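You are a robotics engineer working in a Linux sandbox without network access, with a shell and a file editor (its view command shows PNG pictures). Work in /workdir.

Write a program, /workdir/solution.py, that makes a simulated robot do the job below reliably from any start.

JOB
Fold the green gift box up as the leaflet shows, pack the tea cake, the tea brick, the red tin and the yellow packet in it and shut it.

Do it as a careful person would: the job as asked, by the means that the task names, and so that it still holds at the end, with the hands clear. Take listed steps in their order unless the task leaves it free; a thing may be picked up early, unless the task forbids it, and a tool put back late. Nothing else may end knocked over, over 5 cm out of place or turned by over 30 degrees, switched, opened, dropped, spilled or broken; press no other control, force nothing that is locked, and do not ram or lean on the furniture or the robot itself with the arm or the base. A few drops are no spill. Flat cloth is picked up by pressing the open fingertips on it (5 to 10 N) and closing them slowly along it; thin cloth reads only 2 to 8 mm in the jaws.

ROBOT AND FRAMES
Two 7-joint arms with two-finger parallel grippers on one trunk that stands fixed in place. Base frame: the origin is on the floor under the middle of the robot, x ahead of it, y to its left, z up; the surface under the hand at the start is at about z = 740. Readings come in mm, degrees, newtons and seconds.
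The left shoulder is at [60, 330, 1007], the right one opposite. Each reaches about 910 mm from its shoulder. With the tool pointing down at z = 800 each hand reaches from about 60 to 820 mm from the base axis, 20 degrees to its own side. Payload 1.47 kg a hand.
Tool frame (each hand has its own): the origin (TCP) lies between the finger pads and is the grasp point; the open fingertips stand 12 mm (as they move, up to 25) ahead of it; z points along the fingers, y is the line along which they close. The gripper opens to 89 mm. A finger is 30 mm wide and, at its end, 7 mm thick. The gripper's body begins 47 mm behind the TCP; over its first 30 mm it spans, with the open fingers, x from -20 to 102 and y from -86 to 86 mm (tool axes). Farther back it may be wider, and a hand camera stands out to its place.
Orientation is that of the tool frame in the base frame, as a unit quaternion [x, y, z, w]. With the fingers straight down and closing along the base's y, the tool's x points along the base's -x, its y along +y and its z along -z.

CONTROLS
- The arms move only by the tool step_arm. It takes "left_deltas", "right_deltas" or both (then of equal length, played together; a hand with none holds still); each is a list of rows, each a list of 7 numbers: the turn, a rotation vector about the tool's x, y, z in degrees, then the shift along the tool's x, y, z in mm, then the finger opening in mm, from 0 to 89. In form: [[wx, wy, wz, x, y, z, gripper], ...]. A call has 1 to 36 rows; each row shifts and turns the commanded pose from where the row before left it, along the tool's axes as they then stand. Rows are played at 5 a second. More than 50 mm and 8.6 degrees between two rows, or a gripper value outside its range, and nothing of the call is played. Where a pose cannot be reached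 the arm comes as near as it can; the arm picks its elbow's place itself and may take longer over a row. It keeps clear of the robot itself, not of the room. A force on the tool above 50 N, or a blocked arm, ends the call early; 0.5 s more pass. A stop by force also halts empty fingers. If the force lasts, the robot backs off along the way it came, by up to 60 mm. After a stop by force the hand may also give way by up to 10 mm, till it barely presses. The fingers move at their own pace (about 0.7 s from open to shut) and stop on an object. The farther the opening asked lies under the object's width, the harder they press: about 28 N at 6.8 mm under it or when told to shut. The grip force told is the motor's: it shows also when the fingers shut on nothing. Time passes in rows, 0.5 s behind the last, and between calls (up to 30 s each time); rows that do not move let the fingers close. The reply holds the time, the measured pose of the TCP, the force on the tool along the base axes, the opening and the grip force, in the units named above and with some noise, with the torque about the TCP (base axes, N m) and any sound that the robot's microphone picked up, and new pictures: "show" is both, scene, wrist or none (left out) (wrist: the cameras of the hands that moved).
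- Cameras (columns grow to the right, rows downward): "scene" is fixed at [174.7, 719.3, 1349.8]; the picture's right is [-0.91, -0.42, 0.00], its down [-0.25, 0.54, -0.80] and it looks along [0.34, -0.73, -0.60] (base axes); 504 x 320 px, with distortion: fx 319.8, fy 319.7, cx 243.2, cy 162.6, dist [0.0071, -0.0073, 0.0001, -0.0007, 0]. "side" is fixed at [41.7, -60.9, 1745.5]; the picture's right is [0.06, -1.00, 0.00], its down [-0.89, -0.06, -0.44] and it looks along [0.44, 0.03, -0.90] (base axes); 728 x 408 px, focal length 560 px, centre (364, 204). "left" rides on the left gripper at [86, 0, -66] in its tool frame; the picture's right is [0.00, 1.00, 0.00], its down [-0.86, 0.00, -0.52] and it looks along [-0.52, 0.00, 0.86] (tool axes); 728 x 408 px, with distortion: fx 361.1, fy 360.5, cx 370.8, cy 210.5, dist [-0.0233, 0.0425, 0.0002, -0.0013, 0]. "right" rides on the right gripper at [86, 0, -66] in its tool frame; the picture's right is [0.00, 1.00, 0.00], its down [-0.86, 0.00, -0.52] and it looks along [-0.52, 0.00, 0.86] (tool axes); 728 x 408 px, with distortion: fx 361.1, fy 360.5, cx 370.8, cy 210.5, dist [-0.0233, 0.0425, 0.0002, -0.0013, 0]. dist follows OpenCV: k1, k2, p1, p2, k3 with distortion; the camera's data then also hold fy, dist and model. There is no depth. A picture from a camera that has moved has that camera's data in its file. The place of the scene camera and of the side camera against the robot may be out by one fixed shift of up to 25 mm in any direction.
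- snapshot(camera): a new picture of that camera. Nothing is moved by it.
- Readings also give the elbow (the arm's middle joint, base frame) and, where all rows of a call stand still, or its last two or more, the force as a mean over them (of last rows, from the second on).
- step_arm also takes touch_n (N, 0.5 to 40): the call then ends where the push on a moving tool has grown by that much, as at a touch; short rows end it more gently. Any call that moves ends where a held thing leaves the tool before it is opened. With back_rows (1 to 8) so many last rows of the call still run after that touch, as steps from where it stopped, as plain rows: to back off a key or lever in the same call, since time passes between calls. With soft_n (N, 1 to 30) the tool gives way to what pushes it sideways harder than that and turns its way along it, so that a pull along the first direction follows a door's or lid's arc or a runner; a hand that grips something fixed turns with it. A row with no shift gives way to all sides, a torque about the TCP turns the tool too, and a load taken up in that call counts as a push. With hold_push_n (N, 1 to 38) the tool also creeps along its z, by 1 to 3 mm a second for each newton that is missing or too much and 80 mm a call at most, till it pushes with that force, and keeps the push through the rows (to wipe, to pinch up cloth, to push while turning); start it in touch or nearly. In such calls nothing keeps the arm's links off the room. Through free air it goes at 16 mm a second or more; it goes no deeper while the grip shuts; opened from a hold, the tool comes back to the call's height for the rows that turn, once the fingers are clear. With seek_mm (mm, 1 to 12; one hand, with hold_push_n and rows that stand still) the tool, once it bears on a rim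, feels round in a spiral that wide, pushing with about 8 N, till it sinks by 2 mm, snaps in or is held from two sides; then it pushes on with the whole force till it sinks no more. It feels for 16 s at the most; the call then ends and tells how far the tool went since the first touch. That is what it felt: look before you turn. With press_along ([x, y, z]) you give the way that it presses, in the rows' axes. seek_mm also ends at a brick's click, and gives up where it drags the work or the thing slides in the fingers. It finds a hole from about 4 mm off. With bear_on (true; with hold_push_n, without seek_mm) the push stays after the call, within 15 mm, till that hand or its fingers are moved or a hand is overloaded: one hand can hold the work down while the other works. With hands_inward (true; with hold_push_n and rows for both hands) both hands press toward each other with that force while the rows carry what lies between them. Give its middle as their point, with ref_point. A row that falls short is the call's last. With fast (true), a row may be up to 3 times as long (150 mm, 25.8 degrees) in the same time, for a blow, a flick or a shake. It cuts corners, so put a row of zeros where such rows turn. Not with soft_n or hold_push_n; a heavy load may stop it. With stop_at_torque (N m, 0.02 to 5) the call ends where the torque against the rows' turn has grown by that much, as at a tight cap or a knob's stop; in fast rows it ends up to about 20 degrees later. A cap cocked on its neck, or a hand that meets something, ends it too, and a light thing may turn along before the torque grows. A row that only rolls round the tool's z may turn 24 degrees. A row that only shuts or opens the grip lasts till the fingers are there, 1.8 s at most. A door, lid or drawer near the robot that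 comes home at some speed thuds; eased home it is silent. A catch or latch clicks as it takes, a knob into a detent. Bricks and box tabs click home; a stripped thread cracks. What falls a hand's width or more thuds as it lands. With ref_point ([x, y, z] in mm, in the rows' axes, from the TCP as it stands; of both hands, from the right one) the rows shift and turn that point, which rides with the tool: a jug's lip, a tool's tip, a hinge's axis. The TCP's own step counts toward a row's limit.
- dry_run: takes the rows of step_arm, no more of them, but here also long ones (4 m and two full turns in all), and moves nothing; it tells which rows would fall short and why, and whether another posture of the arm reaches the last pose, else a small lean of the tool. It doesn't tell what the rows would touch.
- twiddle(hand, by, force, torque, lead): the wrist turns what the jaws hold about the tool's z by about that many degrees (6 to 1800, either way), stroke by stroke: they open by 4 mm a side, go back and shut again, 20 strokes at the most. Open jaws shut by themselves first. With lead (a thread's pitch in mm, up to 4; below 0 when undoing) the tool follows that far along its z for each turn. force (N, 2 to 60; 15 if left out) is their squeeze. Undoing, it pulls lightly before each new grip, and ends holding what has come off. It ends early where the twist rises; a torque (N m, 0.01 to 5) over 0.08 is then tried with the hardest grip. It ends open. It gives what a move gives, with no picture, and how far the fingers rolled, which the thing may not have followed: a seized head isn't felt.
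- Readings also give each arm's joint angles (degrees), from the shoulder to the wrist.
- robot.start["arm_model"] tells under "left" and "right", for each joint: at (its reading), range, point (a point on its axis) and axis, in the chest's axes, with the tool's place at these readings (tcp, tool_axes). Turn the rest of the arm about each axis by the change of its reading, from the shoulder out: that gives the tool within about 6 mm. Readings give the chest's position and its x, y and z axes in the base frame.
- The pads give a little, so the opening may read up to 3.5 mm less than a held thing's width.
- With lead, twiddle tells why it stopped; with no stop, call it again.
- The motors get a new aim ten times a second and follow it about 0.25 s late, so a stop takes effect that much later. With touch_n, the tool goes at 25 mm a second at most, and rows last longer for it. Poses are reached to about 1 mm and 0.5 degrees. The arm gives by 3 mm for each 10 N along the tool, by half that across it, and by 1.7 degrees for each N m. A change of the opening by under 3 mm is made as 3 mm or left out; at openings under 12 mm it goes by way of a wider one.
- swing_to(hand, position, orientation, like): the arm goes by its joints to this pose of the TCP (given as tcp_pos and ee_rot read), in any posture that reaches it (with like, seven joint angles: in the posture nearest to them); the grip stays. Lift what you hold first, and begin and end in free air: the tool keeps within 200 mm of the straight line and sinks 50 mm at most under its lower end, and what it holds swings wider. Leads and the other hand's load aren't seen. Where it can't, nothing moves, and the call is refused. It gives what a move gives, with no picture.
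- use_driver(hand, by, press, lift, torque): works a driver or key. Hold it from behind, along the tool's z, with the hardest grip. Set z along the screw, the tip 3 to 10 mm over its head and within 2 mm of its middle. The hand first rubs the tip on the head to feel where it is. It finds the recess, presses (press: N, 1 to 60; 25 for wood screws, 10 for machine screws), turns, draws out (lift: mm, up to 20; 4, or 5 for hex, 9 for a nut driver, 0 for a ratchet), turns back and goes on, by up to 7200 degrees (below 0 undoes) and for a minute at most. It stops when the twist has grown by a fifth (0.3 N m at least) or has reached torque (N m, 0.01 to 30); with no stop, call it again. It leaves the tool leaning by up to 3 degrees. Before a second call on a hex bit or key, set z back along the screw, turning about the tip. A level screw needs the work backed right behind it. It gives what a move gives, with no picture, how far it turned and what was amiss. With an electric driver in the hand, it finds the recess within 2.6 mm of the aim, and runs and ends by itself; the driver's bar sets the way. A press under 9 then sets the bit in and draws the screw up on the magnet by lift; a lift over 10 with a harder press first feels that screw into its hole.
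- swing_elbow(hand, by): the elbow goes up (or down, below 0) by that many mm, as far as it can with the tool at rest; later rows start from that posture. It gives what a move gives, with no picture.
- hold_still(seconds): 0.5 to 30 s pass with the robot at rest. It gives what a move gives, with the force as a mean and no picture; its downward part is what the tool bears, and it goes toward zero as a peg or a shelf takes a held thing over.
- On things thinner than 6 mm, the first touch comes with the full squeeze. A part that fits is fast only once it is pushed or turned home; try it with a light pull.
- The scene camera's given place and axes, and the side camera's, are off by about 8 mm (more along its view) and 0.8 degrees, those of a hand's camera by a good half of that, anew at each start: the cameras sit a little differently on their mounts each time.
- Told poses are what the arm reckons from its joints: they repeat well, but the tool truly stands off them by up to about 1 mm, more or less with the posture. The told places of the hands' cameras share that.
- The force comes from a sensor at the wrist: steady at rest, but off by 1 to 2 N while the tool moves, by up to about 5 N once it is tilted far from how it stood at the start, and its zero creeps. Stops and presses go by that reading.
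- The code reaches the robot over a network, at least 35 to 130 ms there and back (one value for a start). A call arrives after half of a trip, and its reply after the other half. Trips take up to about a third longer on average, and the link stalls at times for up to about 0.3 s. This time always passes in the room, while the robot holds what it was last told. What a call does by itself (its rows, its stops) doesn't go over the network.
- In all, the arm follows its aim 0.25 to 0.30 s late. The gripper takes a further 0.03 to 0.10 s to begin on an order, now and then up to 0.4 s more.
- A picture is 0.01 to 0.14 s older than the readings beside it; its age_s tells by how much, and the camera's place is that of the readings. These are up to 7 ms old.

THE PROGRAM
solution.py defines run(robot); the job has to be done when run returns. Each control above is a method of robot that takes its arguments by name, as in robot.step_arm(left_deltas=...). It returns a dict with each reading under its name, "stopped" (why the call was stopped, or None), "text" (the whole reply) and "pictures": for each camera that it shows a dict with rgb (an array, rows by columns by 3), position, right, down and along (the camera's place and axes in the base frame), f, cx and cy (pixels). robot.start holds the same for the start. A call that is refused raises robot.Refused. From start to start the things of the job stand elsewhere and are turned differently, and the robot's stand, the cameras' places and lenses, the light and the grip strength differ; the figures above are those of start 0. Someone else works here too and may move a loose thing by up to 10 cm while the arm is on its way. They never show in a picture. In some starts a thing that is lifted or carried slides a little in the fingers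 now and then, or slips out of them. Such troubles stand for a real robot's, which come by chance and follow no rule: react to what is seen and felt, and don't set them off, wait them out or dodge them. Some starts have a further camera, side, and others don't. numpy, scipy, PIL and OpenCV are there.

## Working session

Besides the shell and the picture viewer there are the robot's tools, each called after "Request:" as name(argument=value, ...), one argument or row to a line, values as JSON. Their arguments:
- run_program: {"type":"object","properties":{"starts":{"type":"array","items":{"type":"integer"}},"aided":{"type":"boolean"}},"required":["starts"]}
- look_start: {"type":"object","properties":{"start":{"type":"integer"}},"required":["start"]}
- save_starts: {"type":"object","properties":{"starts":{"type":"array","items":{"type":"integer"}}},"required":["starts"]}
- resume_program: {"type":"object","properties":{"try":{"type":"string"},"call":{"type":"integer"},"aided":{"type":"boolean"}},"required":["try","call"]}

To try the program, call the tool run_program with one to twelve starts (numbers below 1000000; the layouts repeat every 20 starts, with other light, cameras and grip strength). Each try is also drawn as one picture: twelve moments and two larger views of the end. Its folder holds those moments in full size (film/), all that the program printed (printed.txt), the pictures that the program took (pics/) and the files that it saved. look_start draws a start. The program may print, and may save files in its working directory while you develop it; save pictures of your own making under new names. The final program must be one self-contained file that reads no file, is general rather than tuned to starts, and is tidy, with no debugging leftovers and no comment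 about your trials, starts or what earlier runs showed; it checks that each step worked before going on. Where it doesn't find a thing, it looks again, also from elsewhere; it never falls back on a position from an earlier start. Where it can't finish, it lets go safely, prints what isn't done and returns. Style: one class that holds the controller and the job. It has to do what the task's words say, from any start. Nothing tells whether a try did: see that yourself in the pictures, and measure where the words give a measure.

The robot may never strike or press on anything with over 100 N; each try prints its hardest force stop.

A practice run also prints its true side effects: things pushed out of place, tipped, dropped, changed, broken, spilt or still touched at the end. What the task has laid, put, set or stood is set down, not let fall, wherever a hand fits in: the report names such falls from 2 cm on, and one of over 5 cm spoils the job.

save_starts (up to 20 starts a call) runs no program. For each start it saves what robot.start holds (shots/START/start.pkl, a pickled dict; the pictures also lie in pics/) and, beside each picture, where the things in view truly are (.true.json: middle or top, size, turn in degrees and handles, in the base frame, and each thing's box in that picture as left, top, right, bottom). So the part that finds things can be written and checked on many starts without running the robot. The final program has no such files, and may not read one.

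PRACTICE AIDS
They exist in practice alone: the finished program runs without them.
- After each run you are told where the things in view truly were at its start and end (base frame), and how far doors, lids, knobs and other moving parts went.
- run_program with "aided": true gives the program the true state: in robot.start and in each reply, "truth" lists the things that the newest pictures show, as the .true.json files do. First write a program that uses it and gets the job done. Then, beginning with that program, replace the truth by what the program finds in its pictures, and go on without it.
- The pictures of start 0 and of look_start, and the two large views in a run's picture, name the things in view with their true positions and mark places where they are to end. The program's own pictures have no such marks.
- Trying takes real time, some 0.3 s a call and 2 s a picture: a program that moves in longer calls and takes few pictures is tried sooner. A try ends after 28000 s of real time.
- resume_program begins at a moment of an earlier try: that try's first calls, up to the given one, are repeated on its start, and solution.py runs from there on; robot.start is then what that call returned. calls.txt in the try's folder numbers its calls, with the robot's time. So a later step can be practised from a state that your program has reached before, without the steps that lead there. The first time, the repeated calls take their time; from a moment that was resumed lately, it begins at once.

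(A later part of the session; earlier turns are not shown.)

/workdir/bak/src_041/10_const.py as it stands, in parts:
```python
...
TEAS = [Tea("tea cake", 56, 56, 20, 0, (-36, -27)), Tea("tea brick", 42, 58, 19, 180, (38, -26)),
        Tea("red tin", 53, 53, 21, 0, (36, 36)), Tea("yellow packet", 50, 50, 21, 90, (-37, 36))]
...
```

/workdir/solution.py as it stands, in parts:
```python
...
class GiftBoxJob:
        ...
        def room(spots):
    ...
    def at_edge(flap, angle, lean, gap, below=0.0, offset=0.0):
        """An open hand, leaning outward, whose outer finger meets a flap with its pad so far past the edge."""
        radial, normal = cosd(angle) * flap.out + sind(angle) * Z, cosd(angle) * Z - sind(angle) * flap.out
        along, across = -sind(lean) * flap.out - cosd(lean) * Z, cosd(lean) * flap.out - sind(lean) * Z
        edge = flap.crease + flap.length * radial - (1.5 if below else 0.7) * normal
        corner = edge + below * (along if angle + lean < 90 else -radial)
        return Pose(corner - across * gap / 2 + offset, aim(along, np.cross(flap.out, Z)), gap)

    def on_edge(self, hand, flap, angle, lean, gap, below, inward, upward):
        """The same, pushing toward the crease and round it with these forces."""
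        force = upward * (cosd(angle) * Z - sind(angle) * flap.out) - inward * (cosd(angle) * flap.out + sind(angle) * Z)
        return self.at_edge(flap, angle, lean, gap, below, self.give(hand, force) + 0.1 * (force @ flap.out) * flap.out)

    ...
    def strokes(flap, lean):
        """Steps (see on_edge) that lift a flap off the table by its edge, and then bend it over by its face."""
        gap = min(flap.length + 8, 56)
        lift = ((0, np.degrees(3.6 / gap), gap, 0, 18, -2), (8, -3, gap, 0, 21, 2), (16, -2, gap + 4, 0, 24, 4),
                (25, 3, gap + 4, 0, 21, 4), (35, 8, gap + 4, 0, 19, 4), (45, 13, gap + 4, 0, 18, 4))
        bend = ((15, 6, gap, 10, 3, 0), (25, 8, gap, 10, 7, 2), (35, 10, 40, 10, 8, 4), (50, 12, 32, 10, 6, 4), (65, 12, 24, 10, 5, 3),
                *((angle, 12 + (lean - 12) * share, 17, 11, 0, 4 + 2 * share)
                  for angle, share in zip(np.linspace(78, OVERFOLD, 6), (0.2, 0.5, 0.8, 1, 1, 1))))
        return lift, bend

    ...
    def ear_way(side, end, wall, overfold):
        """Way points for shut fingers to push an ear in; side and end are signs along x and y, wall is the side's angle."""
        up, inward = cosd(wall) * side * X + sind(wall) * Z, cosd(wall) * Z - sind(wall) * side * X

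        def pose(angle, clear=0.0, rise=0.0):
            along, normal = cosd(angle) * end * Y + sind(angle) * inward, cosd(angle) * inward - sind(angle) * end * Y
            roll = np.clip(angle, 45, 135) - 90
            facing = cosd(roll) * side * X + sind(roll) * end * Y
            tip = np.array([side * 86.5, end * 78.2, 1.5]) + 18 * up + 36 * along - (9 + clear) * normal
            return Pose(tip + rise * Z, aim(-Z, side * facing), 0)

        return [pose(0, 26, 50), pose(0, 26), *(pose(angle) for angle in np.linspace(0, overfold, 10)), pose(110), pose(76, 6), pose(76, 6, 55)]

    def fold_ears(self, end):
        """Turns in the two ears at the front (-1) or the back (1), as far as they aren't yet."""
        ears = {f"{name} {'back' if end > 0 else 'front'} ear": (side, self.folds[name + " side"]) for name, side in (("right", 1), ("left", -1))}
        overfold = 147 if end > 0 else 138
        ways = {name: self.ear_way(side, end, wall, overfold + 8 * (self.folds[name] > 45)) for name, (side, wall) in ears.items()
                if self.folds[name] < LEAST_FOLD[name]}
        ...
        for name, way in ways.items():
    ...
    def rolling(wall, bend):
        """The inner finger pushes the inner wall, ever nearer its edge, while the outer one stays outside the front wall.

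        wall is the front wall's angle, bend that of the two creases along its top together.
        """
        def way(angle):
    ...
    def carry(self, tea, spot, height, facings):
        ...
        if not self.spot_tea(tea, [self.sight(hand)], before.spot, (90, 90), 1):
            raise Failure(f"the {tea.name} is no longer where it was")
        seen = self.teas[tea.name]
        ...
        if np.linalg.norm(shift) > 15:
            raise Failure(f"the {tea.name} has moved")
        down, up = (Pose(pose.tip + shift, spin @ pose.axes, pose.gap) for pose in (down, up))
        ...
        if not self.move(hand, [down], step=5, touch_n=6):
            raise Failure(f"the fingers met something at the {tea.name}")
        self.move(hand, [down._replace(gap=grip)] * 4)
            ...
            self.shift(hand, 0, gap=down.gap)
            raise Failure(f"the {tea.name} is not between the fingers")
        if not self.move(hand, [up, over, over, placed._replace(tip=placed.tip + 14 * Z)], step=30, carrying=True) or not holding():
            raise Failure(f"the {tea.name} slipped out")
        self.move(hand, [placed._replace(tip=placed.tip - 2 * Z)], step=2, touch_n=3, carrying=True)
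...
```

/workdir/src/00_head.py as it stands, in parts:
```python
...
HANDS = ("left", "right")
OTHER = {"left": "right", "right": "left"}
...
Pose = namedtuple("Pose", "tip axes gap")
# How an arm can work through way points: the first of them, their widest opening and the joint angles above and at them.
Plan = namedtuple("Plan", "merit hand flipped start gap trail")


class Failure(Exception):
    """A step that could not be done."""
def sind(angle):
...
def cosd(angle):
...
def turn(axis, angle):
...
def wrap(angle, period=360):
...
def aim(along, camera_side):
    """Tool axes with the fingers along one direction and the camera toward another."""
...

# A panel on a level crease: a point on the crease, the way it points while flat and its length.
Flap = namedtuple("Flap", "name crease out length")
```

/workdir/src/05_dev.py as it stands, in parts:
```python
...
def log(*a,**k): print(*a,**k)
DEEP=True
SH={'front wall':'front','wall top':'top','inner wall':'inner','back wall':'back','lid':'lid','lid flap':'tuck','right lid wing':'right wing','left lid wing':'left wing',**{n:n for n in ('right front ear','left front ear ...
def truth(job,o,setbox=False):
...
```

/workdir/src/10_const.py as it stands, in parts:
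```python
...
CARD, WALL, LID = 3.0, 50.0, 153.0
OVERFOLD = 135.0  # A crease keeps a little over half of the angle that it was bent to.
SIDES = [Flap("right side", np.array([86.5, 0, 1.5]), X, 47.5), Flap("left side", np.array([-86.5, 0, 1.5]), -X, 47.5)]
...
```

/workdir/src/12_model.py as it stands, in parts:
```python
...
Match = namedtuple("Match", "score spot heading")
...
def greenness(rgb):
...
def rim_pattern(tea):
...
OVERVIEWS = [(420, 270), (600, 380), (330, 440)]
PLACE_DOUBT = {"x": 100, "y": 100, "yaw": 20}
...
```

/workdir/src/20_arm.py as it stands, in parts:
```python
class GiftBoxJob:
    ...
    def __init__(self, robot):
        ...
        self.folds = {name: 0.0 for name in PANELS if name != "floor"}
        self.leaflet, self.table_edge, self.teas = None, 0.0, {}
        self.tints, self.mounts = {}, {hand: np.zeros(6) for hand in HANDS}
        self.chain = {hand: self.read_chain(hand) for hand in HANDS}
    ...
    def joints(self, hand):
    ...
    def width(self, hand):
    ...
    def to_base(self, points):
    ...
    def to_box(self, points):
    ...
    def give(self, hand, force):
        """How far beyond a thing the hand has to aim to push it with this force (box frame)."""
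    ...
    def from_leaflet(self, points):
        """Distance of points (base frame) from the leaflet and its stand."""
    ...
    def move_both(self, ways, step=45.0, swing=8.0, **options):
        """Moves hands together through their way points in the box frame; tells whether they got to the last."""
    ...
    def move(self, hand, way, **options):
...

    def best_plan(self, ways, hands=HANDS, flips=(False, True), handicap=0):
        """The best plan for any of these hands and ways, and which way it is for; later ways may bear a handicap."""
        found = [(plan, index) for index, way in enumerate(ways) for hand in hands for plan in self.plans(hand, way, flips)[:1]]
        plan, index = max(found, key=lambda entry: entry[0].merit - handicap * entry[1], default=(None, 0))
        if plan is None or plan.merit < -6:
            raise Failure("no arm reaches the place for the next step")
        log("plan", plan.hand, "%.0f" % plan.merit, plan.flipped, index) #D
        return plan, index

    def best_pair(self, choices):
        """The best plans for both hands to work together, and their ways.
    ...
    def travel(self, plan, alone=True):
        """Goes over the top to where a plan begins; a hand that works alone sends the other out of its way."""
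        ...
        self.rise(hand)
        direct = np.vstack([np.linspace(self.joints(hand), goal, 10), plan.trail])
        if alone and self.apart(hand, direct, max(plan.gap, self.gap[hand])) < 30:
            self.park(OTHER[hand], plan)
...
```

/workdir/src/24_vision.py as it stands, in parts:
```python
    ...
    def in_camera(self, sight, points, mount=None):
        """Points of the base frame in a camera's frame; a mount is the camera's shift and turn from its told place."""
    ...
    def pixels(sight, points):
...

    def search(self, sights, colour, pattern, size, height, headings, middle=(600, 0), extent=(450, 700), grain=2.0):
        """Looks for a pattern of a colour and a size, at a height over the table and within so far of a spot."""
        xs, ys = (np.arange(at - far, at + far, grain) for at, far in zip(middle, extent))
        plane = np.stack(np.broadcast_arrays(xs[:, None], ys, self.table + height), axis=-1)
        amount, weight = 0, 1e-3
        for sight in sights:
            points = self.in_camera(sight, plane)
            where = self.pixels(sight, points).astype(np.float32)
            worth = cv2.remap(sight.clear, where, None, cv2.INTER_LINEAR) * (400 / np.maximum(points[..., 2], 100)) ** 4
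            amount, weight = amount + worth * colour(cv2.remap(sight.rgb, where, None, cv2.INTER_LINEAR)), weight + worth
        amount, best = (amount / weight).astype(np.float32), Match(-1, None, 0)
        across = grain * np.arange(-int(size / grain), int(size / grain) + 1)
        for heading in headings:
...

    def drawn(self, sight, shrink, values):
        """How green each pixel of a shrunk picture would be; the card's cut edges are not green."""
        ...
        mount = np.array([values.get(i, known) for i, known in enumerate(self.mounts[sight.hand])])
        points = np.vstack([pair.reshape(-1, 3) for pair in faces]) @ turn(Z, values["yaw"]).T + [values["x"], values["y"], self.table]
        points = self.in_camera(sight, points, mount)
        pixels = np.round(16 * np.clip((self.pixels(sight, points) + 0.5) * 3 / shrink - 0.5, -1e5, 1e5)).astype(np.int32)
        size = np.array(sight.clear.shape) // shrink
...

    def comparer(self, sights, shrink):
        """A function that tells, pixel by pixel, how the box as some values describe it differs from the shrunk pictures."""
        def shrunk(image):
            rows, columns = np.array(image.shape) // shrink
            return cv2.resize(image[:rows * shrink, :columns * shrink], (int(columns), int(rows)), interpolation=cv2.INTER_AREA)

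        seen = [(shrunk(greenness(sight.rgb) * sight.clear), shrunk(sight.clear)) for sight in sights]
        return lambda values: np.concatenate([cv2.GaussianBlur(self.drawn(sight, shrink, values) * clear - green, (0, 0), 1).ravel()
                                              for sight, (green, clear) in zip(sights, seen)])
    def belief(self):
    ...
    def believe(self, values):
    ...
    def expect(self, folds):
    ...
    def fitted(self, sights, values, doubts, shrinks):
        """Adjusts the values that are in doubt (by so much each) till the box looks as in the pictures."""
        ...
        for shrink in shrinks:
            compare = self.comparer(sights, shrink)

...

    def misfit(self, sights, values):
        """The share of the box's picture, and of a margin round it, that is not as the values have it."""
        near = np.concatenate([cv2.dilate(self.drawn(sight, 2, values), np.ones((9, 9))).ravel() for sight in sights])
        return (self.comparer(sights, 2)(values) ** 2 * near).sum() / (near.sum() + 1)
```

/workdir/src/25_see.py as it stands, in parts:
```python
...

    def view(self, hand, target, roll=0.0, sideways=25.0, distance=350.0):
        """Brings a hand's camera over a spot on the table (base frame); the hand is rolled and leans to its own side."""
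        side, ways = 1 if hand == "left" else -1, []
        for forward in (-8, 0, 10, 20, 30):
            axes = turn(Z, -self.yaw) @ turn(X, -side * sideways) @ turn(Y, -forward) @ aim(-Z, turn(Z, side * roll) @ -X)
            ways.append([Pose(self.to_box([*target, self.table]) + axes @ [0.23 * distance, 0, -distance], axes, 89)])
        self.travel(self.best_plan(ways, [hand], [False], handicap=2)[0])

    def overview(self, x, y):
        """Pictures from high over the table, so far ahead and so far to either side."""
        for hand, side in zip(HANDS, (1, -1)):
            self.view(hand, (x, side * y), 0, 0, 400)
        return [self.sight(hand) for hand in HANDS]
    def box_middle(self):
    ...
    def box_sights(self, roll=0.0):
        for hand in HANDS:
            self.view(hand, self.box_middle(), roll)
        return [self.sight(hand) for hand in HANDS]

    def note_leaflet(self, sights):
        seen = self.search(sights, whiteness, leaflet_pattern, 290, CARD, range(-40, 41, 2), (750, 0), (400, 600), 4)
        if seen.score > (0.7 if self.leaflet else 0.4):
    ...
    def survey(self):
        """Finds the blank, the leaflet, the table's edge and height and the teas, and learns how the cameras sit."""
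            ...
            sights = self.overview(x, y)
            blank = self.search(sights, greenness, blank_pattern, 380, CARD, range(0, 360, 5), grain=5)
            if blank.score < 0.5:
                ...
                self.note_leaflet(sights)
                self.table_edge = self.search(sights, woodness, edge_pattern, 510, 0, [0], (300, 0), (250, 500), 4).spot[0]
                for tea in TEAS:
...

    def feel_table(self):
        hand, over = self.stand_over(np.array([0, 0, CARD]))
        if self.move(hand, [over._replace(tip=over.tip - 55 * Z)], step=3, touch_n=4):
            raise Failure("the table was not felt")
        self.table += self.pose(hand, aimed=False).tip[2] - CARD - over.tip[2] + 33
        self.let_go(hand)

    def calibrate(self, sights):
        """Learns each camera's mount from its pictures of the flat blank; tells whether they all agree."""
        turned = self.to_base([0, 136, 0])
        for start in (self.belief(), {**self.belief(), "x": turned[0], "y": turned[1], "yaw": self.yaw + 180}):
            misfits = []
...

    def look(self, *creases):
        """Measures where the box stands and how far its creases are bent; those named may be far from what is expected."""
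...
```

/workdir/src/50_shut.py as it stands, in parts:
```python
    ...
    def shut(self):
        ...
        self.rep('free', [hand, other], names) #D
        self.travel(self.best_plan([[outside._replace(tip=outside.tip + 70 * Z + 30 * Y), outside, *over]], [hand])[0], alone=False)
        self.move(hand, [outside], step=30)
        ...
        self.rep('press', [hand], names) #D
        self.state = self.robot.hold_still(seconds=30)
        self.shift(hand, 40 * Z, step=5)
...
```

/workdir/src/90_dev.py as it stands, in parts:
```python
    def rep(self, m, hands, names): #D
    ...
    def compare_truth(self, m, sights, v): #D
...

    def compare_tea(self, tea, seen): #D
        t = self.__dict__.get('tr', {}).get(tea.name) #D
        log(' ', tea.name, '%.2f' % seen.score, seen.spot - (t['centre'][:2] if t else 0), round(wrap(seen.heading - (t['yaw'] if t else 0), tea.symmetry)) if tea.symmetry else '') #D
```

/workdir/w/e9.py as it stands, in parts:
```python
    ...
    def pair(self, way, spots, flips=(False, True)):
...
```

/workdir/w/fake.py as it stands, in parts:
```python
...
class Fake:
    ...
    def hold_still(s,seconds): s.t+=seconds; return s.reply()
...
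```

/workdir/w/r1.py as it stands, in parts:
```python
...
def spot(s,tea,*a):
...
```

View /workdir/w/a.png

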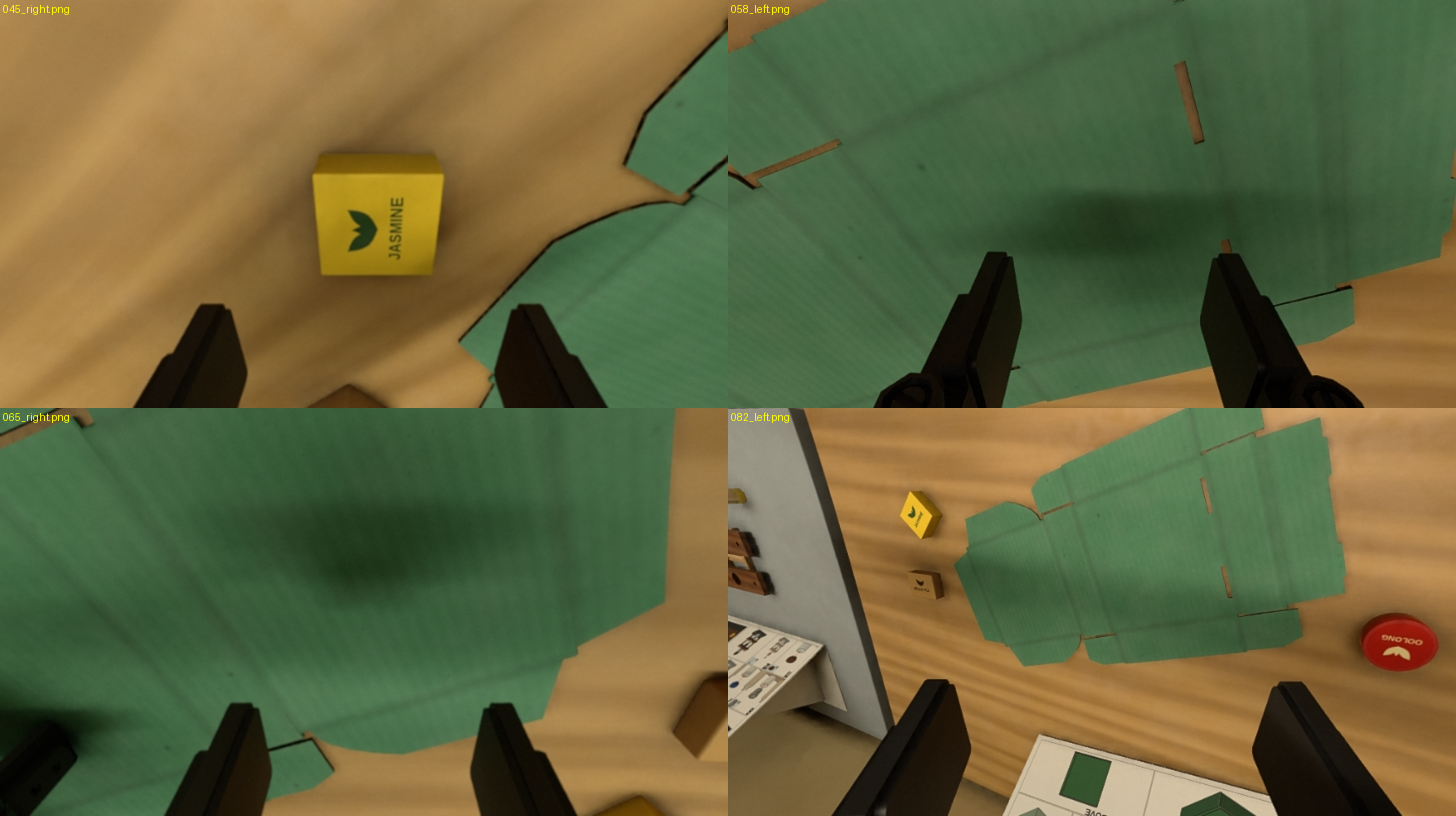

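```bash
cd /workdir && cp -r src bak/src_043 && python3 - <<'E'
import re
def sub(f,a,b,n=1):
    s=open('src/'+f).read(); assert s.count(a)>=1,(f,a); open('src/'+f,'w').write(s.replace(a,b) if n==0 else s.replace(a,b,n))

sub('00_head.py','''

# A panel on a level crease: a point on the crease, the way it points while flat and its length.
Flap = namedtuple("Flap", "name crease out length")
''','')
sub('00_head.py','''Plan = namedtuple("Plan", "merit hand flipped start gap trail")
''','''Plan = namedtuple("Plan", "merit hand flipped start gap trail")
# A panel on a level crease: a point on the crease, the way it points while flat, its length and how far to bend it.
Flap = namedtuple("Flap", "name crease out length overfold")
''')
s=open('src/10_const.py').read()
s=s[:s.index('OVERFOLD = ')]+'''# A crease springs back to about three fifths of the angle that it was bent to.
SIDES = [Flap("right side", np.array([86.5, 0, 1.5]), X, 47.5, 156), Flap("left side", np.array([-86.5, 0, 1.5]), -X, 47.5, 156)]
WINGS = [Flap("right wing", np.array([82, 219, 1.5]), X, 39, 140), Flap("left wing", np.array([-82, 219, 1.5]), -X, 39, 140)]
TUCK = Flap("tuck", np.array([0, 281.5, 1.5]), Y, 40, 140)
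FRONT = Flap("front", np.array([0, -81.6, 1.5]), -Y, 100, 90)
INNER = Flap("inner", np.array([0, -135, 2]), -Y, 46.5, 180)
EAR_OVERFOLD = 152
# How far each crease has to stay bent for the next steps to work.
LEAST_FOLD = {"right side": 79, "left side": 79, "right back ear": 85, "left back ear": 85, "right front ear": 78, "left front ear": 78,
              "front": 82, "right wing": 73, "left wing": 73, "tuck": 73, "back": 82, "lid": 82}
'''
open('src/10_const.py','w').write(s)

# arm
sub('20_arm.py','''    def best_plan(self, ways, hands=HANDS, flips=(False, True), handicap=0):
        """The best plan for any of these hands and ways, and which way it is for; later ways may bear a handicap."""
        found = [(plan, index) for index, way in enumerate(ways) for hand in hands for plan in self.plans(hand, way, flips)[:1]]
        plan, index = max(found, key=lambda entry: entry[0].merit - handicap * entry[1], default=(None, 0))
        if plan is None or plan.merit < -6:
            raise Failure("no arm reaches the place for the next step")
        log("plan", plan.hand, "%.0f" % plan.merit, plan.flipped, index) #D
        return plan, index
''','''    def best_plan(self, ways, hands=HANDS, flips=(False, True)):
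        """The best plan for any of these hands and ways, and its way; each way comes with a handicap, the least first."""
        found = []
        for handicap, way in ways:
            if any(entry[0] > 24 - handicap for entry in found):
                break
            found += [(plan.merit - handicap, plan, way) for hand in hands for plan in self.plans(hand, way, flips)[:1]]
        merit, plan, way = max(found, key=lambda entry: entry[0], default=(0, None, None))
        if plan is None or plan.merit < -6:
            raise Failure("no arm reaches the place for the next step")
        log("plan", plan.hand, "%.0f" % plan.merit, plan.flipped, round(plan.merit - merit)) if merit < 18 else 0 #D
        return plan, way
''')
sub('20_arm.py','''        direct = np.vstack([np.linspace(self.joints(hand), goal, 10), plan.trail])
''','''        direct = np.vstack([np.linspace(self.joints(hand), goal, 10)[3:], plan.trail])
''')
sub('20_arm.py','''        self.leaflet, self.table_edge, self.teas = None, 0.0, {}
''','''        self.leaflet, self.table_edge = None, 0.0
        self.teas, self.set_down = {}, set()
''')

# vision
sub('24_vision.py','''    def search(self, sights, colour, pattern, size, height, headings, middle=(600, 0), extent=(450, 700), grain=2.0):
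        """Looks for a pattern of a colour and a size, at a height over the table and within so far of a spot."""
        xs, ys = (np.arange(at - far, at + far, grain) for at, far in zip(middle, extent))
        plane = np.stack(np.broadcast_arrays(xs[:, None], ys, self.table + height), axis=-1)
        amount, weight = 0, 1e-3
        for sight in sights:
            points = self.in_camera(sight, plane)
            where = self.pixels(sight, points).astype(np.float32)
            worth = cv2.remap(sight.clear, where, None, cv2.INTER_LINEAR) * (400 / np.maximum(points[..., 2], 100)) ** 4
            amount, weight = amount + worth * colour(cv2.remap(sight.rgb, where, None, cv2.INTER_LINEAR)), weight + worth
        amount, best = (amount / weight).astype(np.float32), Match(-1, None, 0)
''','''    def coloured(self, sights, colour, points):
        """How much of a colour the pictures show at a grid of points; nearer cameras count more."""
        amount, weight = 0, 1e-3
        for sight in sights:
            seen = self.in_camera(sight, points)
            where = self.pixels(sight, seen).astype(np.float32)
            worth = cv2.remap(sight.clear, where, None, cv2.INTER_LINEAR) * (400 / np.maximum(seen[..., 2], 100)) ** 4
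            amount, weight = amount + worth * colour(cv2.remap(sight.rgb, where, None, cv2.INTER_LINEAR)), weight + worth
        return (amount / weight).astype(np.float32)

    def search(self, sights, colour, pattern, size, heights, headings, middle=(600, 0), extent=(450, 700), grain=2.0):
        """Looks within so far of a spot for a pattern of a size, whose colour shows at all these heights over the table."""
        xs, ys = (np.arange(at - far, at + far, grain) for at, far in zip(middle, extent))
        amount = np.min([self.coloured(sights, colour, np.stack(np.broadcast_arrays(xs[:, None], ys, self.table + height), axis=-1))
                         for height in heights], axis=0)
        best = Match(-1, None, 0)
''')
sub('24_vision.py','''    def comparer(self, sights, shrink):
        """A function that tells, pixel by pixel, how the box as some values describe it differs from the shrunk pictures."""
        def shrunk(image):
            rows, columns = np.array(image.shape) // shrink
            return cv2.resize(image[:rows * shrink, :columns * shrink], (int(columns), int(rows)), interpolation=cv2.INTER_AREA)

        seen = [(shrunk(greenness(sight.rgb) * sight.clear), shrunk(sight.clear)) for sight in sights]
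''','''    def without_teas(self, sight, values):
        """Where a picture is clear and shows neither a tea nor, once packing has begun, the inside of the box."""
        clear, cube = sight.clear.copy(), np.array(list(product((-1, 1), (-1, 1), (0, 1))))
        blocks = [cube * [30, 30, 24] + [*seen.spot, self.table] for seen in self.teas.values()]
        if self.set_down:
            blocks.append(self.placed(cube * [72, 68, 24], values))
        for points in (self.in_camera(sight, block) for block in blocks):
            if points[:, 2].min() > 30:
                cv2.fillConvexPoly(clear, cv2.convexHull(np.round(self.pixels(sight, points)).astype(np.int32)), 0)
        return clear

    def comparer(self, sights, shrink, about):
        """A function that tells, pixel by pixel, how the box as some values describe it differs from the shrunk pictures."""
        def shrunk(image):
            rows, columns = np.array(image.shape) // shrink
            return cv2.resize(image[:rows * shrink, :columns * shrink], (int(columns), int(rows)), interpolation=cv2.INTER_AREA)

        seen = [(shrunk(greenness(sight.rgb) * clear), shrunk(clear)) for sight in sights for clear in [self.without_teas(sight, about)]]
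''')
sub('24_vision.py','''        points = np.vstack([pair.reshape(-1, 3) for pair in faces]) @ turn(Z, values["yaw"]).T + [values["x"], values["y"], self.table]
        points = self.in_camera(sight, points, mount)
''','''        points = self.in_camera(sight, self.placed(np.vstack([pair.reshape(-1, 3) for pair in faces]), values), mount)
''')
sub('24_vision.py','''    def drawn(self, sight''','''    def placed(self, points, values):
        """Points of the box in the base frame, with the box where the values have it."""
        return points @ turn(Z, values["yaw"]).T + [values["x"], values["y"], self.table]

    def drawn(self, sight''')
sub('24_vision.py','compare = self.comparer(sights, shrink)','compare = self.comparer(sights, shrink, {**values, **dict(zip(names, numbers))})')
sub('24_vision.py','self.comparer(sights, 2)(values)','self.comparer(sights, 2, values)(values)')
sub('24_vision.py','''    def misfit(''','''    def likeliest(self, sights, values, grid, shrink):
        """Tries every combination of some values on a grid, and keeps the one that looks most as in the pictures."""
        compare = self.comparer(sights, shrink, values)
        return min(({**values, **dict(zip(grid, numbers))} for numbers in product(*grid.values())), key=lambda tried:
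                   shrink * (compare(tried) ** 2).sum() + sum(abs(tried[name] - values[name]) for name in grid) / 20)

    def misfit(''')

# see
sub('25_see.py','''    def view(self, hand, target, roll=0.0, sideways=25.0, distance=350.0):''','''    def view(self, hand, target, roll=0.0, sideways=25.0, distance=350.0, alone=True):''')
sub('25_see.py','''        for forward in (-8, 0, 10, 20, 30):''','''        for handicap, forward in zip(range(0, 10, 2), (-8, 0, 10, 20, 30)):''')
sub('25_see.py','''            ways.append([Pose(self.to_box([*target, self.table]) + axes @ [0.23 * distance, 0, -distance], axes, 89)])
        self.travel(self.best_plan(ways, [hand], [False], handicap=2)[0])
''','''            ways.append((handicap, [Pose(self.to_box([*target, self.table]) + axes @ [0.23 * distance, 0, -distance], axes, 89)]))
        self.travel(self.best_plan(ways, [hand], [False])[0], alone)
''')
sub('25_see.py','''            self.view(hand, (x, side * y), 0, 0, 400)''','''            self.view(hand, (x, side * y), 0, 0, 400, hand == HANDS[0])''')
sub('25_see.py','''            self.view(hand, self.box_middle(), roll)
''','''            self.view(hand, self.box_middle(), roll, alone=hand == HANDS[0])
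''')
sub('25_see.py','leaflet_pattern, 290, CARD,','leaflet_pattern, 290, [CARD],')
sub('25_see.py','blank_pattern, 380, CARD,','blank_pattern, 380, [CARD],')
sub('25_see.py','edge_pattern, 510, 0,','edge_pattern, 510, [0],')
s=open('src/25_see.py').read()
s=s[:s.index('    def look(self')]+'''    def measure(self, sights, values, doubtful):
        """Fits the box to the pictures; each group of doubtful creases may be bent by any amount."""
        values = self.fitted(sights, values, PLACE_DOUBT, (8, 4))
        for _ in range(2):
            for group in doubtful:
                values = self.likeliest(sights, values, dict.fromkeys(group, range(0, 121, 5 * len(group))), 2 if len(group) == 1 else 4)
            values = self.fitted(sights, values, {**PLACE_DOUBT, **{name: 10 for group in doubtful for name in group}}, (4, 2))
        return self.fitted(sights, values, {**PLACE_DOUBT, **{name: 3 for name in self.folds if values[name] > 0}}, (1,))

    def look(self, *doubtful):
        """Measures where the box stands, how far its creases are bent and where the teas in sight are."""
        for roll in (0, 50, -40):
            sights, before = self.box_sights(roll), self.belief()
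            values = self.measure(sights, before, doubtful)
            if self.misfit(sights, values) > 0.015:
                around = {name: before[name] + np.arange(-3, 4) * step for name, step in (("x", 35), ("y", 35), ("yaw", 12))}
                values = self.measure(sights, self.likeliest(sights, before, around, 8), [*doubtful, *([name] for name in self.folds)])
            self.compare_truth("look", sights, values) #D
            if self.misfit(sights, values) < 0.04:
                self.believe(values)
                self.note_leaflet(sights)
                for tea in TEAS:
                    if tea.name in self.teas and tea.name not in self.set_down:
                        self.spot_tea(tea, sights, self.teas[tea.name].spot, (140, 140))
                return sights
        raise Failure("the box can't be made out")

    def confirm(self, hand):
        """Makes sure, from where a hand hovers, that the box still stands about where it was seen, and follows a small shift."""
        sights = [self.sight(hand)]
        values = self.fitted(sights, self.belief(), {"x": 3, "y": 3, "yaw": 1}, (8, 4, 2))
        self.compare_truth("hover", sights, values) #D
        near = np.array([*self.pose(hand).tip[:2], 0])
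        shift = np.linalg.norm(self.placed(near, values) - self.to_base(near))
        if shift > 12 or self.misfit(sights, values) > 0.08:
            raise Failure("the box has moved")
        if shift > 4:
            self.believe(values)

    def spot_tea(self, tea, sights, middle=(600, 0), extent=(450, 700), grain=2.0):
        """Looks for a tea on the table or on the card and notes where it is; tells whether it was seen."""
        signs = [(tea.colour, rim_pattern(tea), [CARD, tea.height], tea.symmetry or 1, 0.4)]
        if tea.colour is woodness:
            signs = [(woodness, rim_pattern(tea), [tea.height + CARD], 180, 0.6), (ink, brick_pattern, [tea.height], 360, 0.22)]
        for colour, pattern, heights, period, least in signs:
            seen = self.search(sights, colour, pattern, 48, heights, np.arange(0, period, 4 * grain), middle, extent, grain)
            self.compare_tea(tea, seen, least) #D
            if seen.score > least:
                self.teas[tea.name] = seen
                return True
        return False

    def find_tea(self, tea):
        """Looks all over the table for a tea."""
        if not self.spot_tea(tea, self.box_sights()) and not any(self.spot_tea(tea, self.overview(x, y)) for x, y in OVERVIEWS):
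            raise Failure(f"the {tea.name} was not found")
'''
open('src/25_see.py','w').write(s)
sub('90_dev.py','''    def compare_tea(self, tea, seen): #D
        t = self.__dict__.get('tr', {}).get(tea.name) #D
''','''    def compare_tea(self, tea, seen, least): #D
        t = self.__dict__.get('tr', {}).get(tea.name) #D
        if seen.score < 0.75 * least: return #D
        if t and not TEAS_LOG and np.linalg.norm(seen.spot - t['centre'][:2]) < 6: return #D
''')
sub('05_dev.py','DEEP=True','DEEP=True; TEAS_LOG=True')
E
cat > src/28_hold.py <<'E'

    # ---- holding and sliding the box

    @staticmethod
    def pressing(spot, away, lean, lift=0.0, gap=60):
        """Open fingertips on the card at a spot, or so high over it, with the hand leaning one way."""
        return Pose(spot + (15 * sind(lean) + lift) * Z, aim(-cosd(lean) * Z - sind(lean) * away, away), gap)

    def press(self, hand, down, force):
        """Sets a hovering hand on the card and pushes with a force (box frame)."""
        self.move(hand, [down._replace(tip=down.tip + 8 * Z)], step=25)
        self.move(hand, [down._replace(tip=down.tip + lift) for lift in (3 * Z, self.give(hand, force))], step=4)
        self.rep('press', [hand], []) #D
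        if self.state["stopped"] or self.force(hand)[2] < -0.4 * force[2]:
            raise Failure("the box is not under the hand as it should be")

    def hold_down(self, choices, force, gap=60):
        """One hand presses the card to the table while the other goes to its work; gives that hand and its way's label.

        A choice holds a spot to press on, the way that the hand may lean and the other hand's ways.
        """
        (holder, worker), (down, label) = self.best_pair([
            ([(self.pressing(spot, away, lean, 0, gap), [self.pressing(spot, away, lean, lift, gap) for lift in (70, 0)])
              for lean in (15, 30, 0)], ways) for spot, away, ways in choices])
        self.confirm(self.travel(holder))
        self.press(holder.hand, down, force)
        self.confirm(self.travel(worker, alone=False))
        return worker.hand, label

    def let_go(self, hand):
        now = self.pose(hand, aimed=False)
        self.move(hand, [now, Pose(now.tip + 70 * Z, now.axes, min(now.gap + 4, 89))], step=25)

    def slid(self, points, slide, share=1.0):
        """Where points of the box come to (base frame) when it is slid by x and y and turned about its middle."""
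        middle = self.to_base([0, 68, 0])
        return (self.to_base(points) - middle) @ turn(Z, share * slide[2]).T + middle + share * np.array([*slide[:2], 0])

    def best_slide(self):
        """The least slide that brings every flap within easy reach and clear of the leaflet, with the box on the table."""
        edges = np.array([flap.crease + flap.length * flap.out for flap in (*SIDES, *WINGS, TUCK, INNER)]
                         + [(x, y, 0) for x in (-125, 125) for y in (-115, 115)])
        body = np.array([(x, y, 0) for x in (-85, 85) for y in (-85, 240)])
        shoulders = np.array([self.chain[hand]["points"][0, :2] for hand in HANDS])

        def cost(slide):
            points = self.slid(edges, slide)
            reach = np.linalg.norm(points[:, None, :2] - shoulders, axis=2).min(axis=1)
            faults = [reach.max() - 665, 300 - reach.min(), 235 - points[:, 0].min(), 55 - self.from_leaflet(points).min(),
                      3 * (abs(wrap(self.yaw + slide[2], 180)) - 28), 2 * (self.table_edge + 15 - self.slid(body, slide)[:, 0].min())]
            return 10 * np.maximum(faults, 0).sum() + np.hypot(*slide[:2]) + 4 * abs(slide[2]) + 120 * any(slide)

        return min(product(range(-210, 100, 15), range(-60, 61, 30), range(-30, 31, 5)), key=cost)

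    def slide_box(self, slide):
        """Slides the blank under both hands."""
        toward = turn(Z, -self.yaw) @ -X

        def way(y, lean):
            down = self.pressing(np.array([0, y, CARD]) + 25 * toward, toward, lean)
            return [down._replace(tip=down.tip + 70 * Z)] + [
                Pose(self.to_box(self.slid(down.tip, slide, share)), turn(Z, share * slide[2]) @ down.axes, down.gap) for share in np.linspace(0, 1, 5)]

        plans, ways = self.best_pair([[[(way(y, lean),) * 2 for lean in (0, 12, 24)] for y in (-20, 205)]])
        for plan, way in zip(plans, ways):
            self.confirm(self.travel(plan, alone=plan is plans[0]))
            self.press(plan.hand, way[1], -12 * Z)
        self.move_both({plan.hand: [pose._replace(tip=pose.tip + self.give(plan.hand, -12 * Z)) for pose in way[2:]]
                        for plan, way in zip(plans, ways)}, step=8, swing=2)
        self.rep('slid', HANDS, []) #D
        for hand in HANDS:
            self.let_go(hand)
        origin = self.slid(np.zeros(3), slide)
        self.expect({"x": origin[0], "y": origin[1], "yaw": self.yaw + slide[2]})

    def leeway(self, spots, slide):
        """How far teas at these spots would be out of the way of the sliding blank, and of the fingers at its flaps."""
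        swept = np.vstack([self.slid(self.corners, slide, share) for share in np.linspace(0, 1, 8)])
        fingers = self.slid(np.array([flap.crease + (flap.length + 14) * flap.out + along * np.cross(flap.out, Z)
                                      for flap in (*SIDES, *WINGS, TUCK, INNER) for along in (-25, 0, 25)]), slide)
        return np.minimum(cdist(spots, swept[:, :2]).min(axis=1) - 42, cdist(spots, fingers[:, :2]).min(axis=1) - 52)

    def in_the_way(self, slide):
        return [tea for tea in TEAS if tea.name in self.teas and self.leeway([self.teas[tea.name].spot], slide)[0] < 0]

    def has_room(self):
        slide = self.best_slide()
        return not any(slide) and not self.in_the_way(slide)

    def make_room(self):
        """Sets teas aside that lie in the way, and slides the blank to where it can be folded."""
        slide = self.best_slide()
        log("slide", slide) #D
        for tea in self.in_the_way(slide):
            spots = self.teas[tea.name].spot + np.array(list(product(range(-200, 201, 10), repeat=2)))
            others = [seen.spot for name, seen in self.teas.items() if name != tea.name] + [self.box_middle()]
            spare = np.min([self.leeway(spots, slide) - 34, cdist(spots, others).min(axis=1) - 105, spots[:, 0] - self.table_edge - 70,
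                            560 - np.abs(spots[:, 1]), self.from_leaflet(np.c_[spots, np.full(len(spots), self.table)]) - 110], axis=0)
            aside = spots[np.argmin(cdist(spots, [self.teas[tea.name].spot])[:, 0] - 10 * np.minimum(spare, 0))]
            self.carry(tea, self.to_box([*aside, self.table]), self.corners[:, 2].max() + 25, [None])
        if any(slide):
            self.slide_box(slide)
E
python3 - <<'E'
s=open('/workdir/src/25_see.py').read()
a=s.index('    def feel_table'); b=s.index('    def calibrate')
s=s[:a]+'''    def feel_table(self):
        """Learns the table's height from a touch on the box's floor."""
        plan, (over, down) = self.best_plan([(lean / 3, [self.pressing(CARD * Z, turn(Z, -self.yaw) @ -X, lean, lift) for lift in (30, 0)])
                                             for lean in (0, 12, 24)])
        hand = self.travel(plan)
        if self.move(hand, [down._replace(tip=down.tip - 25 * Z)], step=3, touch_n=4):
            raise Failure("the table was not felt")
        self.table += self.pose(hand, aimed=False).tip[2] - down.tip[2]
        self.let_go(hand)

'''+s[b:]
open('/workdir/src/25_see.py','w').write(s)
E
cat > src/30_fold.py <<'E'

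    # ---- folding

    @staticmethod
    def at_edge(flap, angle, lean, gap, below=0.0, offset=0.0):
        """An open hand, leaning outward, whose outer finger meets a flap with its pad so far past the edge."""
        radial, normal = cosd(angle) * flap.out + sind(angle) * Z, cosd(angle) * Z - sind(angle) * flap.out
        along, across = -sind(lean) * flap.out - cosd(lean) * Z, cosd(lean) * flap.out - sind(lean) * Z
        edge = flap.crease + flap.length * radial - (1.5 if below else 0.7) * normal
        corner = edge + below * (along if angle + lean < 90 else -radial)
        return Pose(corner - across * gap / 2 + offset, aim(along, np.cross(flap.out, Z)), gap)

    def on_edge(self, hand, flap, angle, lean, gap, below, inward, upward):
        """The same, pushing toward the crease and round it with these forces."""
        force = upward * (cosd(angle) * Z - sind(angle) * flap.out) - inward * (cosd(angle) * flap.out + sind(angle) * Z)
        return self.at_edge(flap, angle, lean, gap, below, self.give(hand, force) + 0.1 * (force @ flap.out) * flap.out)

    def outline(self, flap, steps):
        """The way points of some steps (see on_edge), after one above the flap's edge."""
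        return [self.at_edge(flap, 0, 6, steps[0][2], 0, 15 * flap.out + 50 * Z)] + [self.at_edge(flap, *step[:4]) for step in steps]

    def pry(self, hand, flap, lift):
        """Pushes a finger's pad against a flat flap's edge and lifts it by the friction there, so that a finger fits under it.

        Gives the flap as it was felt to lie.
        """
        gap, (angle, lean, last_gap) = lift[0][2], lift[-1][:3]
        for push in (14, 17, 20):
            felt = flap
            self.move(hand, [self.at_edge(flap, 0, 6, gap, 0, 8 * flap.out + up * Z) for up in (4, 4, -1.5, -1.5)])
            self.move(hand, [self.at_edge(flap, 0, 6, gap, 0, -1.5 * Z)], step=4)
            for _ in range(3):
                self.move(hand, [self.on_edge(hand, felt, 0, 6, gap, 0, 16, -5)] * 3, step=4)
                self.rep('preload', [hand], []) #D
                lacking = push - self.force(hand) @ flap.out
                felt = felt._replace(crease=felt.crease - np.clip(0.4 * lacking, -2, 4) * flap.out)
                if abs(lacking) < 3:
                    break
            self.move(hand, [self.on_edge(hand, felt, *step) for step in lift], step=3.5, swing=4)
            self.rep('first', [hand], [flap.name, 'front', 'top'][:1 + 2 * (flap.name == 'inner')]) #D
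            lifted = self.force(hand) @ flap.out > 4
            self.move(hand, [self.on_edge(hand, felt, angle - 15, 0.6 * lean, last_gap, 0, 3, 0),
                             self.at_edge(felt, 0.45 * angle, 0.45 * lean, last_gap, 0, 13 * flap.out)], step=9)
            if lifted:
                return felt
        raise Failure(f"the {flap.name} slips off the finger")

    @staticmethod
    def strokes(flap, lean):
        """Steps (see on_edge) that lift a flap off the table by its edge, and then bend it over by its face."""
        gap = min(flap.length + 8, 56)
        lift = [(0, np.degrees(3.6 / gap), gap, 0, 18, -2), (8, -3, gap, 0, 21, 2), (16, -2, gap + 4, 0, 24, 4),
                (25, 3, gap + 4, 0, 21, 4), (35, 8, gap + 4, 0, 19, 4), (45, 13, gap + 4, 0, 18, 4)]
        bend = [(15, 6, gap, 10, 3, 0), (25, 8, gap, 10, 7, 2), (35, 10, 40, 10, 8, 4), (50, 12, 32, 10, 6, 4), (65, 12, 24, 10, 5, 3),
                *((angle, 12 + (lean - 12) * share, 17, 11, 0, 4 + 2 * share)
                  for angle, share in zip(np.linspace(78, flap.overfold, 6), (0.2, 0.5, 0.8, 1, 1, 1)))]
        return lift, bend

    def raise_flap(self, flap):
        """Holds the box down with one hand, while the other raises a flap and creases it, further if it sprang back too far."""
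        def ways(offset):
            shifted = flap._replace(crease=flap.crease + offset, overfold=flap.overfold + 8 * (angle > 60))
            return [((shifted, lean), self.outline(shifted, sum(self.strokes(shifted, lean), []))) for lean in (16, 5, 27)]

        angle, middle, along = self.folds[flap.name], np.array([*flap.crease[:2], CARD]), np.cross(flap.out, Z)
        hand, (flap, lean) = self.hold_down([(middle - 115 * flap.out, -flap.out, ways(0))] + [
            (middle - 98 * flap.out + 44 * way, way, ways(-24 * way)) for way in (along, -along)], 9 * flap.out - 38 * Z)
        lift, bend = self.strokes(flap, lean)
        bend = [step for step in bend if step[0] > min(angle, 70) - 25]
        if angle < 14:
            flap = self.pry(hand, flap, lift)
        self.move(hand, [self.at_edge(flap, *bend[0][:4], 10 * flap.out + up * Z) for up in (45, 0)[angle < 14:]], step=10)
        self.move(hand, [self.on_edge(hand, flap, *step) for step in bend], step=6, swing=4)
        self.rep('second', [hand], [flap.name]) #D
        self.state = self.robot.hold_still(seconds=8)
        self.move(hand, [self.at_edge(flap, *step[:4]) for step in bend[:-7:-1]] + [self.at_edge(flap, 66, 8, 30, 10, up * Z) for up in (0, 40)], step=12)
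        self.let_go(OTHER[hand])
        self.expect({flap.name: 0.58 * flap.overfold})

    @staticmethod
    def ear_way(side, end, wall, overfold):
        """Way points for shut fingers to push an ear in; side and end are signs along x and y, wall is the side's angle."""
        up, inward = cosd(wall) * side * X + sind(wall) * Z, cosd(wall) * Z - sind(wall) * side * X

        def pose(angle, clear=0.0, rise=0.0):
            along, normal = cosd(angle) * end * Y + sind(angle) * inward, cosd(angle) * inward - sind(angle) * end * Y
            roll = np.clip(angle, 45, 135) - 90
            facing = cosd(roll) * side * X + sind(roll) * end * Y
            tip = np.array([side * 86.5, end * 78.2, 1.5]) + 18 * up + 36 * along - (9 + clear) * normal
            return Pose(tip + rise * Z, aim(-Z, side * facing), 0)

        return [pose(0, 26, 50), pose(0, 26), *(pose(angle) for angle in np.linspace(0, overfold, 10)), pose(110), pose(76, 6), pose(76, 6, 55)]

    def fold_ears(self, end):
        """Turns in the two ears at the front (-1) or the back (1), as far as they aren't yet."""
        ears = {f"{name} {'back' if end > 0 else 'front'} ear": (side, self.folds[name + " side"]) for name, side in (("right", 1), ("left", -1))}
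        ways = {name: self.ear_way(side, end, wall, EAR_OVERFOLD + 8 * (self.folds[name] > 60)) for name, (side, wall) in ears.items()
                if self.folds[name] < LEAST_FOLD[name]}
        hand, _ = self.hold_down([(np.array([0, 220 if end > 0 else 110, CARD]), Y, [(None, sum(ways.values(), []))])], -22 * Z)
        for name, way in ways.items():
            self.move(hand, way[:2])
            self.move(hand, way[2:-3], step=12)
            self.rep('over', [hand], [name]) #D
            self.state = self.robot.hold_still(seconds=6)
            self.move(hand, way[-3:], step=20)
            self.expect({name: 90})
        self.let_go(OTHER[hand])

    @staticmethod
    def rolling(wall, bend):
        """The inner finger pushes the inner wall, ever nearer its edge, while the outer one stays outside the front wall.

        wall is the front wall's angle, bend that of the two creases along its top together.
        """
        def way(angle):
            return sind(angle) * Z - cosd(angle) * Y

        radius = np.interp(bend, [100, 150], [34, 43])
        pad = (FRONT.crease + 47.1 * way(wall) + 6.7 * way(wall + min(0.8 * bend, 97)) + radius * way(wall + bend)
               + 4.5 * way(wall + bend - 90) - 3 * (Y + Z))
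        gap = 46 if bend < 110 else pad[1] - FRONT.crease[1] + CARD / 2
        return Pose(pad - gap / 2 * Y, aim(-Z, -X), gap)

    def fold_front(self):
        """Raises the front wall, rolls the inner wall over the ears and pinches the two together till the tabs take."""
        wall, bend = self.folds["front"], self.folds["top"] + self.folds["inner"]
        flat = wall + bend < 40
        lift = [(angle, lean, 56, 0, push, 2 * (angle > 0)) for angle, lean, push in
                ((0, 3.7, 18), (6, -1, 20), (14, -1, 22), (25, 4, 22), (35, 9, 20), (45, 15, 20), (56, 22, 20))]
        up = [self.at_edge(FRONT._replace(length=chord), angle, 12, 40, 11) for angle, chord in
              ((9, 108), (9, 97), (14, 94), (22, 92), (35, 90), (55, 89), (75, 89))]
        begin = (22, 22) if flat else (min(wall, 80), bend)
        push = [self.rolling(*angles) for angles in np.linspace(begin, (85, np.clip(bend + 10, 45, 130)), 6)]
        roll = [self.rolling(np.interp(angle, [60, 104], [85, 90]), angle) for angle in (60, 75, 90, 104, 116, 128, 140, 150) if angle > min(bend + 10, 130)]
        outside = [push[0]._replace(tip=push[0].tip - 25 * Y + rise * Z) for rise in (62, -8)]
        way = (self.outline(INNER, lift) + up if flat else []) + outside + push + roll
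        hand, _ = self.hold_down([(np.array([0, 45, CARD]), Y, [(None, way)])], -9 * Y - 36 * Z, 30)
        names = ['front', 'top', 'inner', 'right side', 'left side', 'right front ear', 'left front ear'] #D
        if flat:
            if 2 * wall + bend < 14:
                self.pry(hand, INNER, lift)
            self.move(hand, up, step=8)
            self.rep('second', [hand], names) #D
            self.move(hand, [up[-2], up[-2]._replace(tip=up[-2].tip + 40 * Z - 15 * Y)], step=25)
        self.move(hand, outside, step=25)
        self.rep('outside', [hand], names) #D
        self.move(hand, push, step=10)
        self.rep('up', [hand], names) #D
        self.move(hand, roll[:-4], step=4) #D
        self.rep('roll', [hand], names) #D
        self.move(hand, roll[-4:], step=4)
        self.rep('roll', [hand], names) #D
        self.move(hand, [Pose(np.array([0, -83.1 + max(gap, 10) / 2, 6]), roll[0].axes, gap) for gap in (26, 26, 20, 20, 14, 14, 0, 0, 0, 0)])
        self.rep('clamp', [hand], names) #D
        self.shift(hand, 3 * Z, gap=30)
        self.shift(hand, 70 * Z)
        self.let_go(OTHER[hand])
        self.expect({"front": 90, "top": 80, "inner": 98, "right side": 89, "left side": 89, "right front ear": 90, "left front ear": 90})
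E
cat > src/40_pack.py <<'E'

    # ---- packing

    def grasps(self, tea):
        """Upright hand poses, at a tea's foot, that take it by its width and leave the fingers room."""
        seen = self.teas[tea.name]
        others = np.array([[*other.spot, self.table] for name, other in self.teas.items() if name != tea.name]).reshape(-1, 3)
        raised = self.corners[self.corners[:, 2] > 2 * CARD]
        foot = self.to_box([*seen.spot, self.table])
        foot[2] = CARD * (abs(foot[0]) < 100 and -90 < foot[1] < 295)
        found = []
        for roll in np.arange(0, 180, tea.symmetry or 45):
            pose = Pose(foot, aim(-Z, turn(Z, seen.heading + roll - self.yaw) @ X), tea.width + 24)
            fingers = [(foot + side * (pose.gap / 2 + 4) * pose.axes[:, 1])[:2] for side in (1, -1)]
            found.append((min(cdist(fingers, self.to_box(others)[:, :2]).min(initial=99) - 30, cdist(fingers, raised[:, :2]).min(initial=99)), pose))
        most = max(room for room, _ in found)
        return [pose for room, pose in found if room >= min(most, 22)]

    def carrying_way(self, grasp, spot, height, facing, lean, grip):
        """Way points over a tea, down at it, up with it, over a spot and down there; the hand may lean toward the robot."""
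        tilt = turn(Y, lean * np.sign((turn(Z, self.yaw) @ grasp.axes)[0, 0]))
        taken, put = grasp.axes @ tilt, (grasp.axes if facing is None else aim(-Z, facing)) @ tilt
        here, there = (foot + (3.5 + 15 * sind(lean)) * Z for foot in (grasp.tip, spot))
        return [Pose(here + 75 * Z, taken, grasp.gap), Pose(here, taken, grasp.gap), Pose(here + (height - grasp.tip[2]) * Z, taken, grip),
                Pose(there + (height - spot[2]) * Z, put, grip), Pose(there, put, grip)]

    def holds(self, hand, tea):
        return abs(self.width(hand) - tea.width + 1) < 3.2

    def pick_up(self, hand, tea, down, up):
        """Takes a closer look at the tea under a hand, grips it and lifts it; gives the tea as it was seen."""
        before = self.teas.pop(tea.name)
        if not self.spot_tea(tea, [self.sight(hand)], before.spot, (90, 90), 1):
            raise Failure(f"the {tea.name} is no longer where it was")
        seen = self.teas[tea.name]
        shift = turn(Z, -self.yaw) @ [*(seen.spot - before.spot), 0]
        spin = wrap(seen.heading - before.heading, tea.symmetry) if tea.symmetry else 0
        if np.linalg.norm(shift) > 15 or abs(spin) > 15:
            raise Failure(f"the {tea.name} has moved")
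        down, up = (Pose(pose.tip + shift, turn(Z, spin) @ pose.axes, pose.gap) for pose in (down, up))
        self.move(hand, [down._replace(tip=down.tip + 28 * Z)] * 2)
        if not self.move(hand, [down], step=5, touch_n=6):
            raise Failure(f"the fingers met something at the {tea.name}")
        self.move(hand, [down._replace(gap=gap) for gap in [tea.width + 8] * 3 + [up.gap] * 3])
        self.rep('grip', [hand], []) #D
        del self.teas[tea.name]
        if not self.holds(hand, tea):
            self.shift(hand, 0, gap=down.gap)
            raise Failure(f"the {tea.name} is not between the fingers")
        if not self.move(hand, [up], step=25, carrying=True) or not self.holds(hand, tea):
            raise Failure(f"the {tea.name} slipped out")
        return seen._replace(heading=seen.heading - spin)

    def carry(self, tea, spot, height, facings):
        """Takes a tea at a height to a spot (box frame) and sets it down, facing one of some ways or (None) as it was."""
        if tea.name not in self.teas:
            self.find_tea(tea)
        plan, (_, down, up, over, placed) = self.best_plan([(lean / 2, self.carrying_way(grasp, spot, height, facing, lean, tea.width - 5))
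                                                            for lean, grasp, facing in product((0, 20), self.grasps(tea), facings)])
        hand = self.travel(plan)
        seen = self.pick_up(hand, tea, down, up)
        if not self.move(hand, [over, over, placed._replace(tip=placed.tip + 14 * Z)], step=30, carrying=True) or not self.holds(hand, tea):
            raise Failure(f"the {tea.name} slipped out")
        self.move(hand, [placed._replace(tip=placed.tip - 4 * Z)], step=2, touch_n=3, carrying=True)
        self.rep('down', [hand], []) #D
        self.shift(hand, 0, gap=tea.width + 8)
        self.shift(hand, 70 * Z, step=25)
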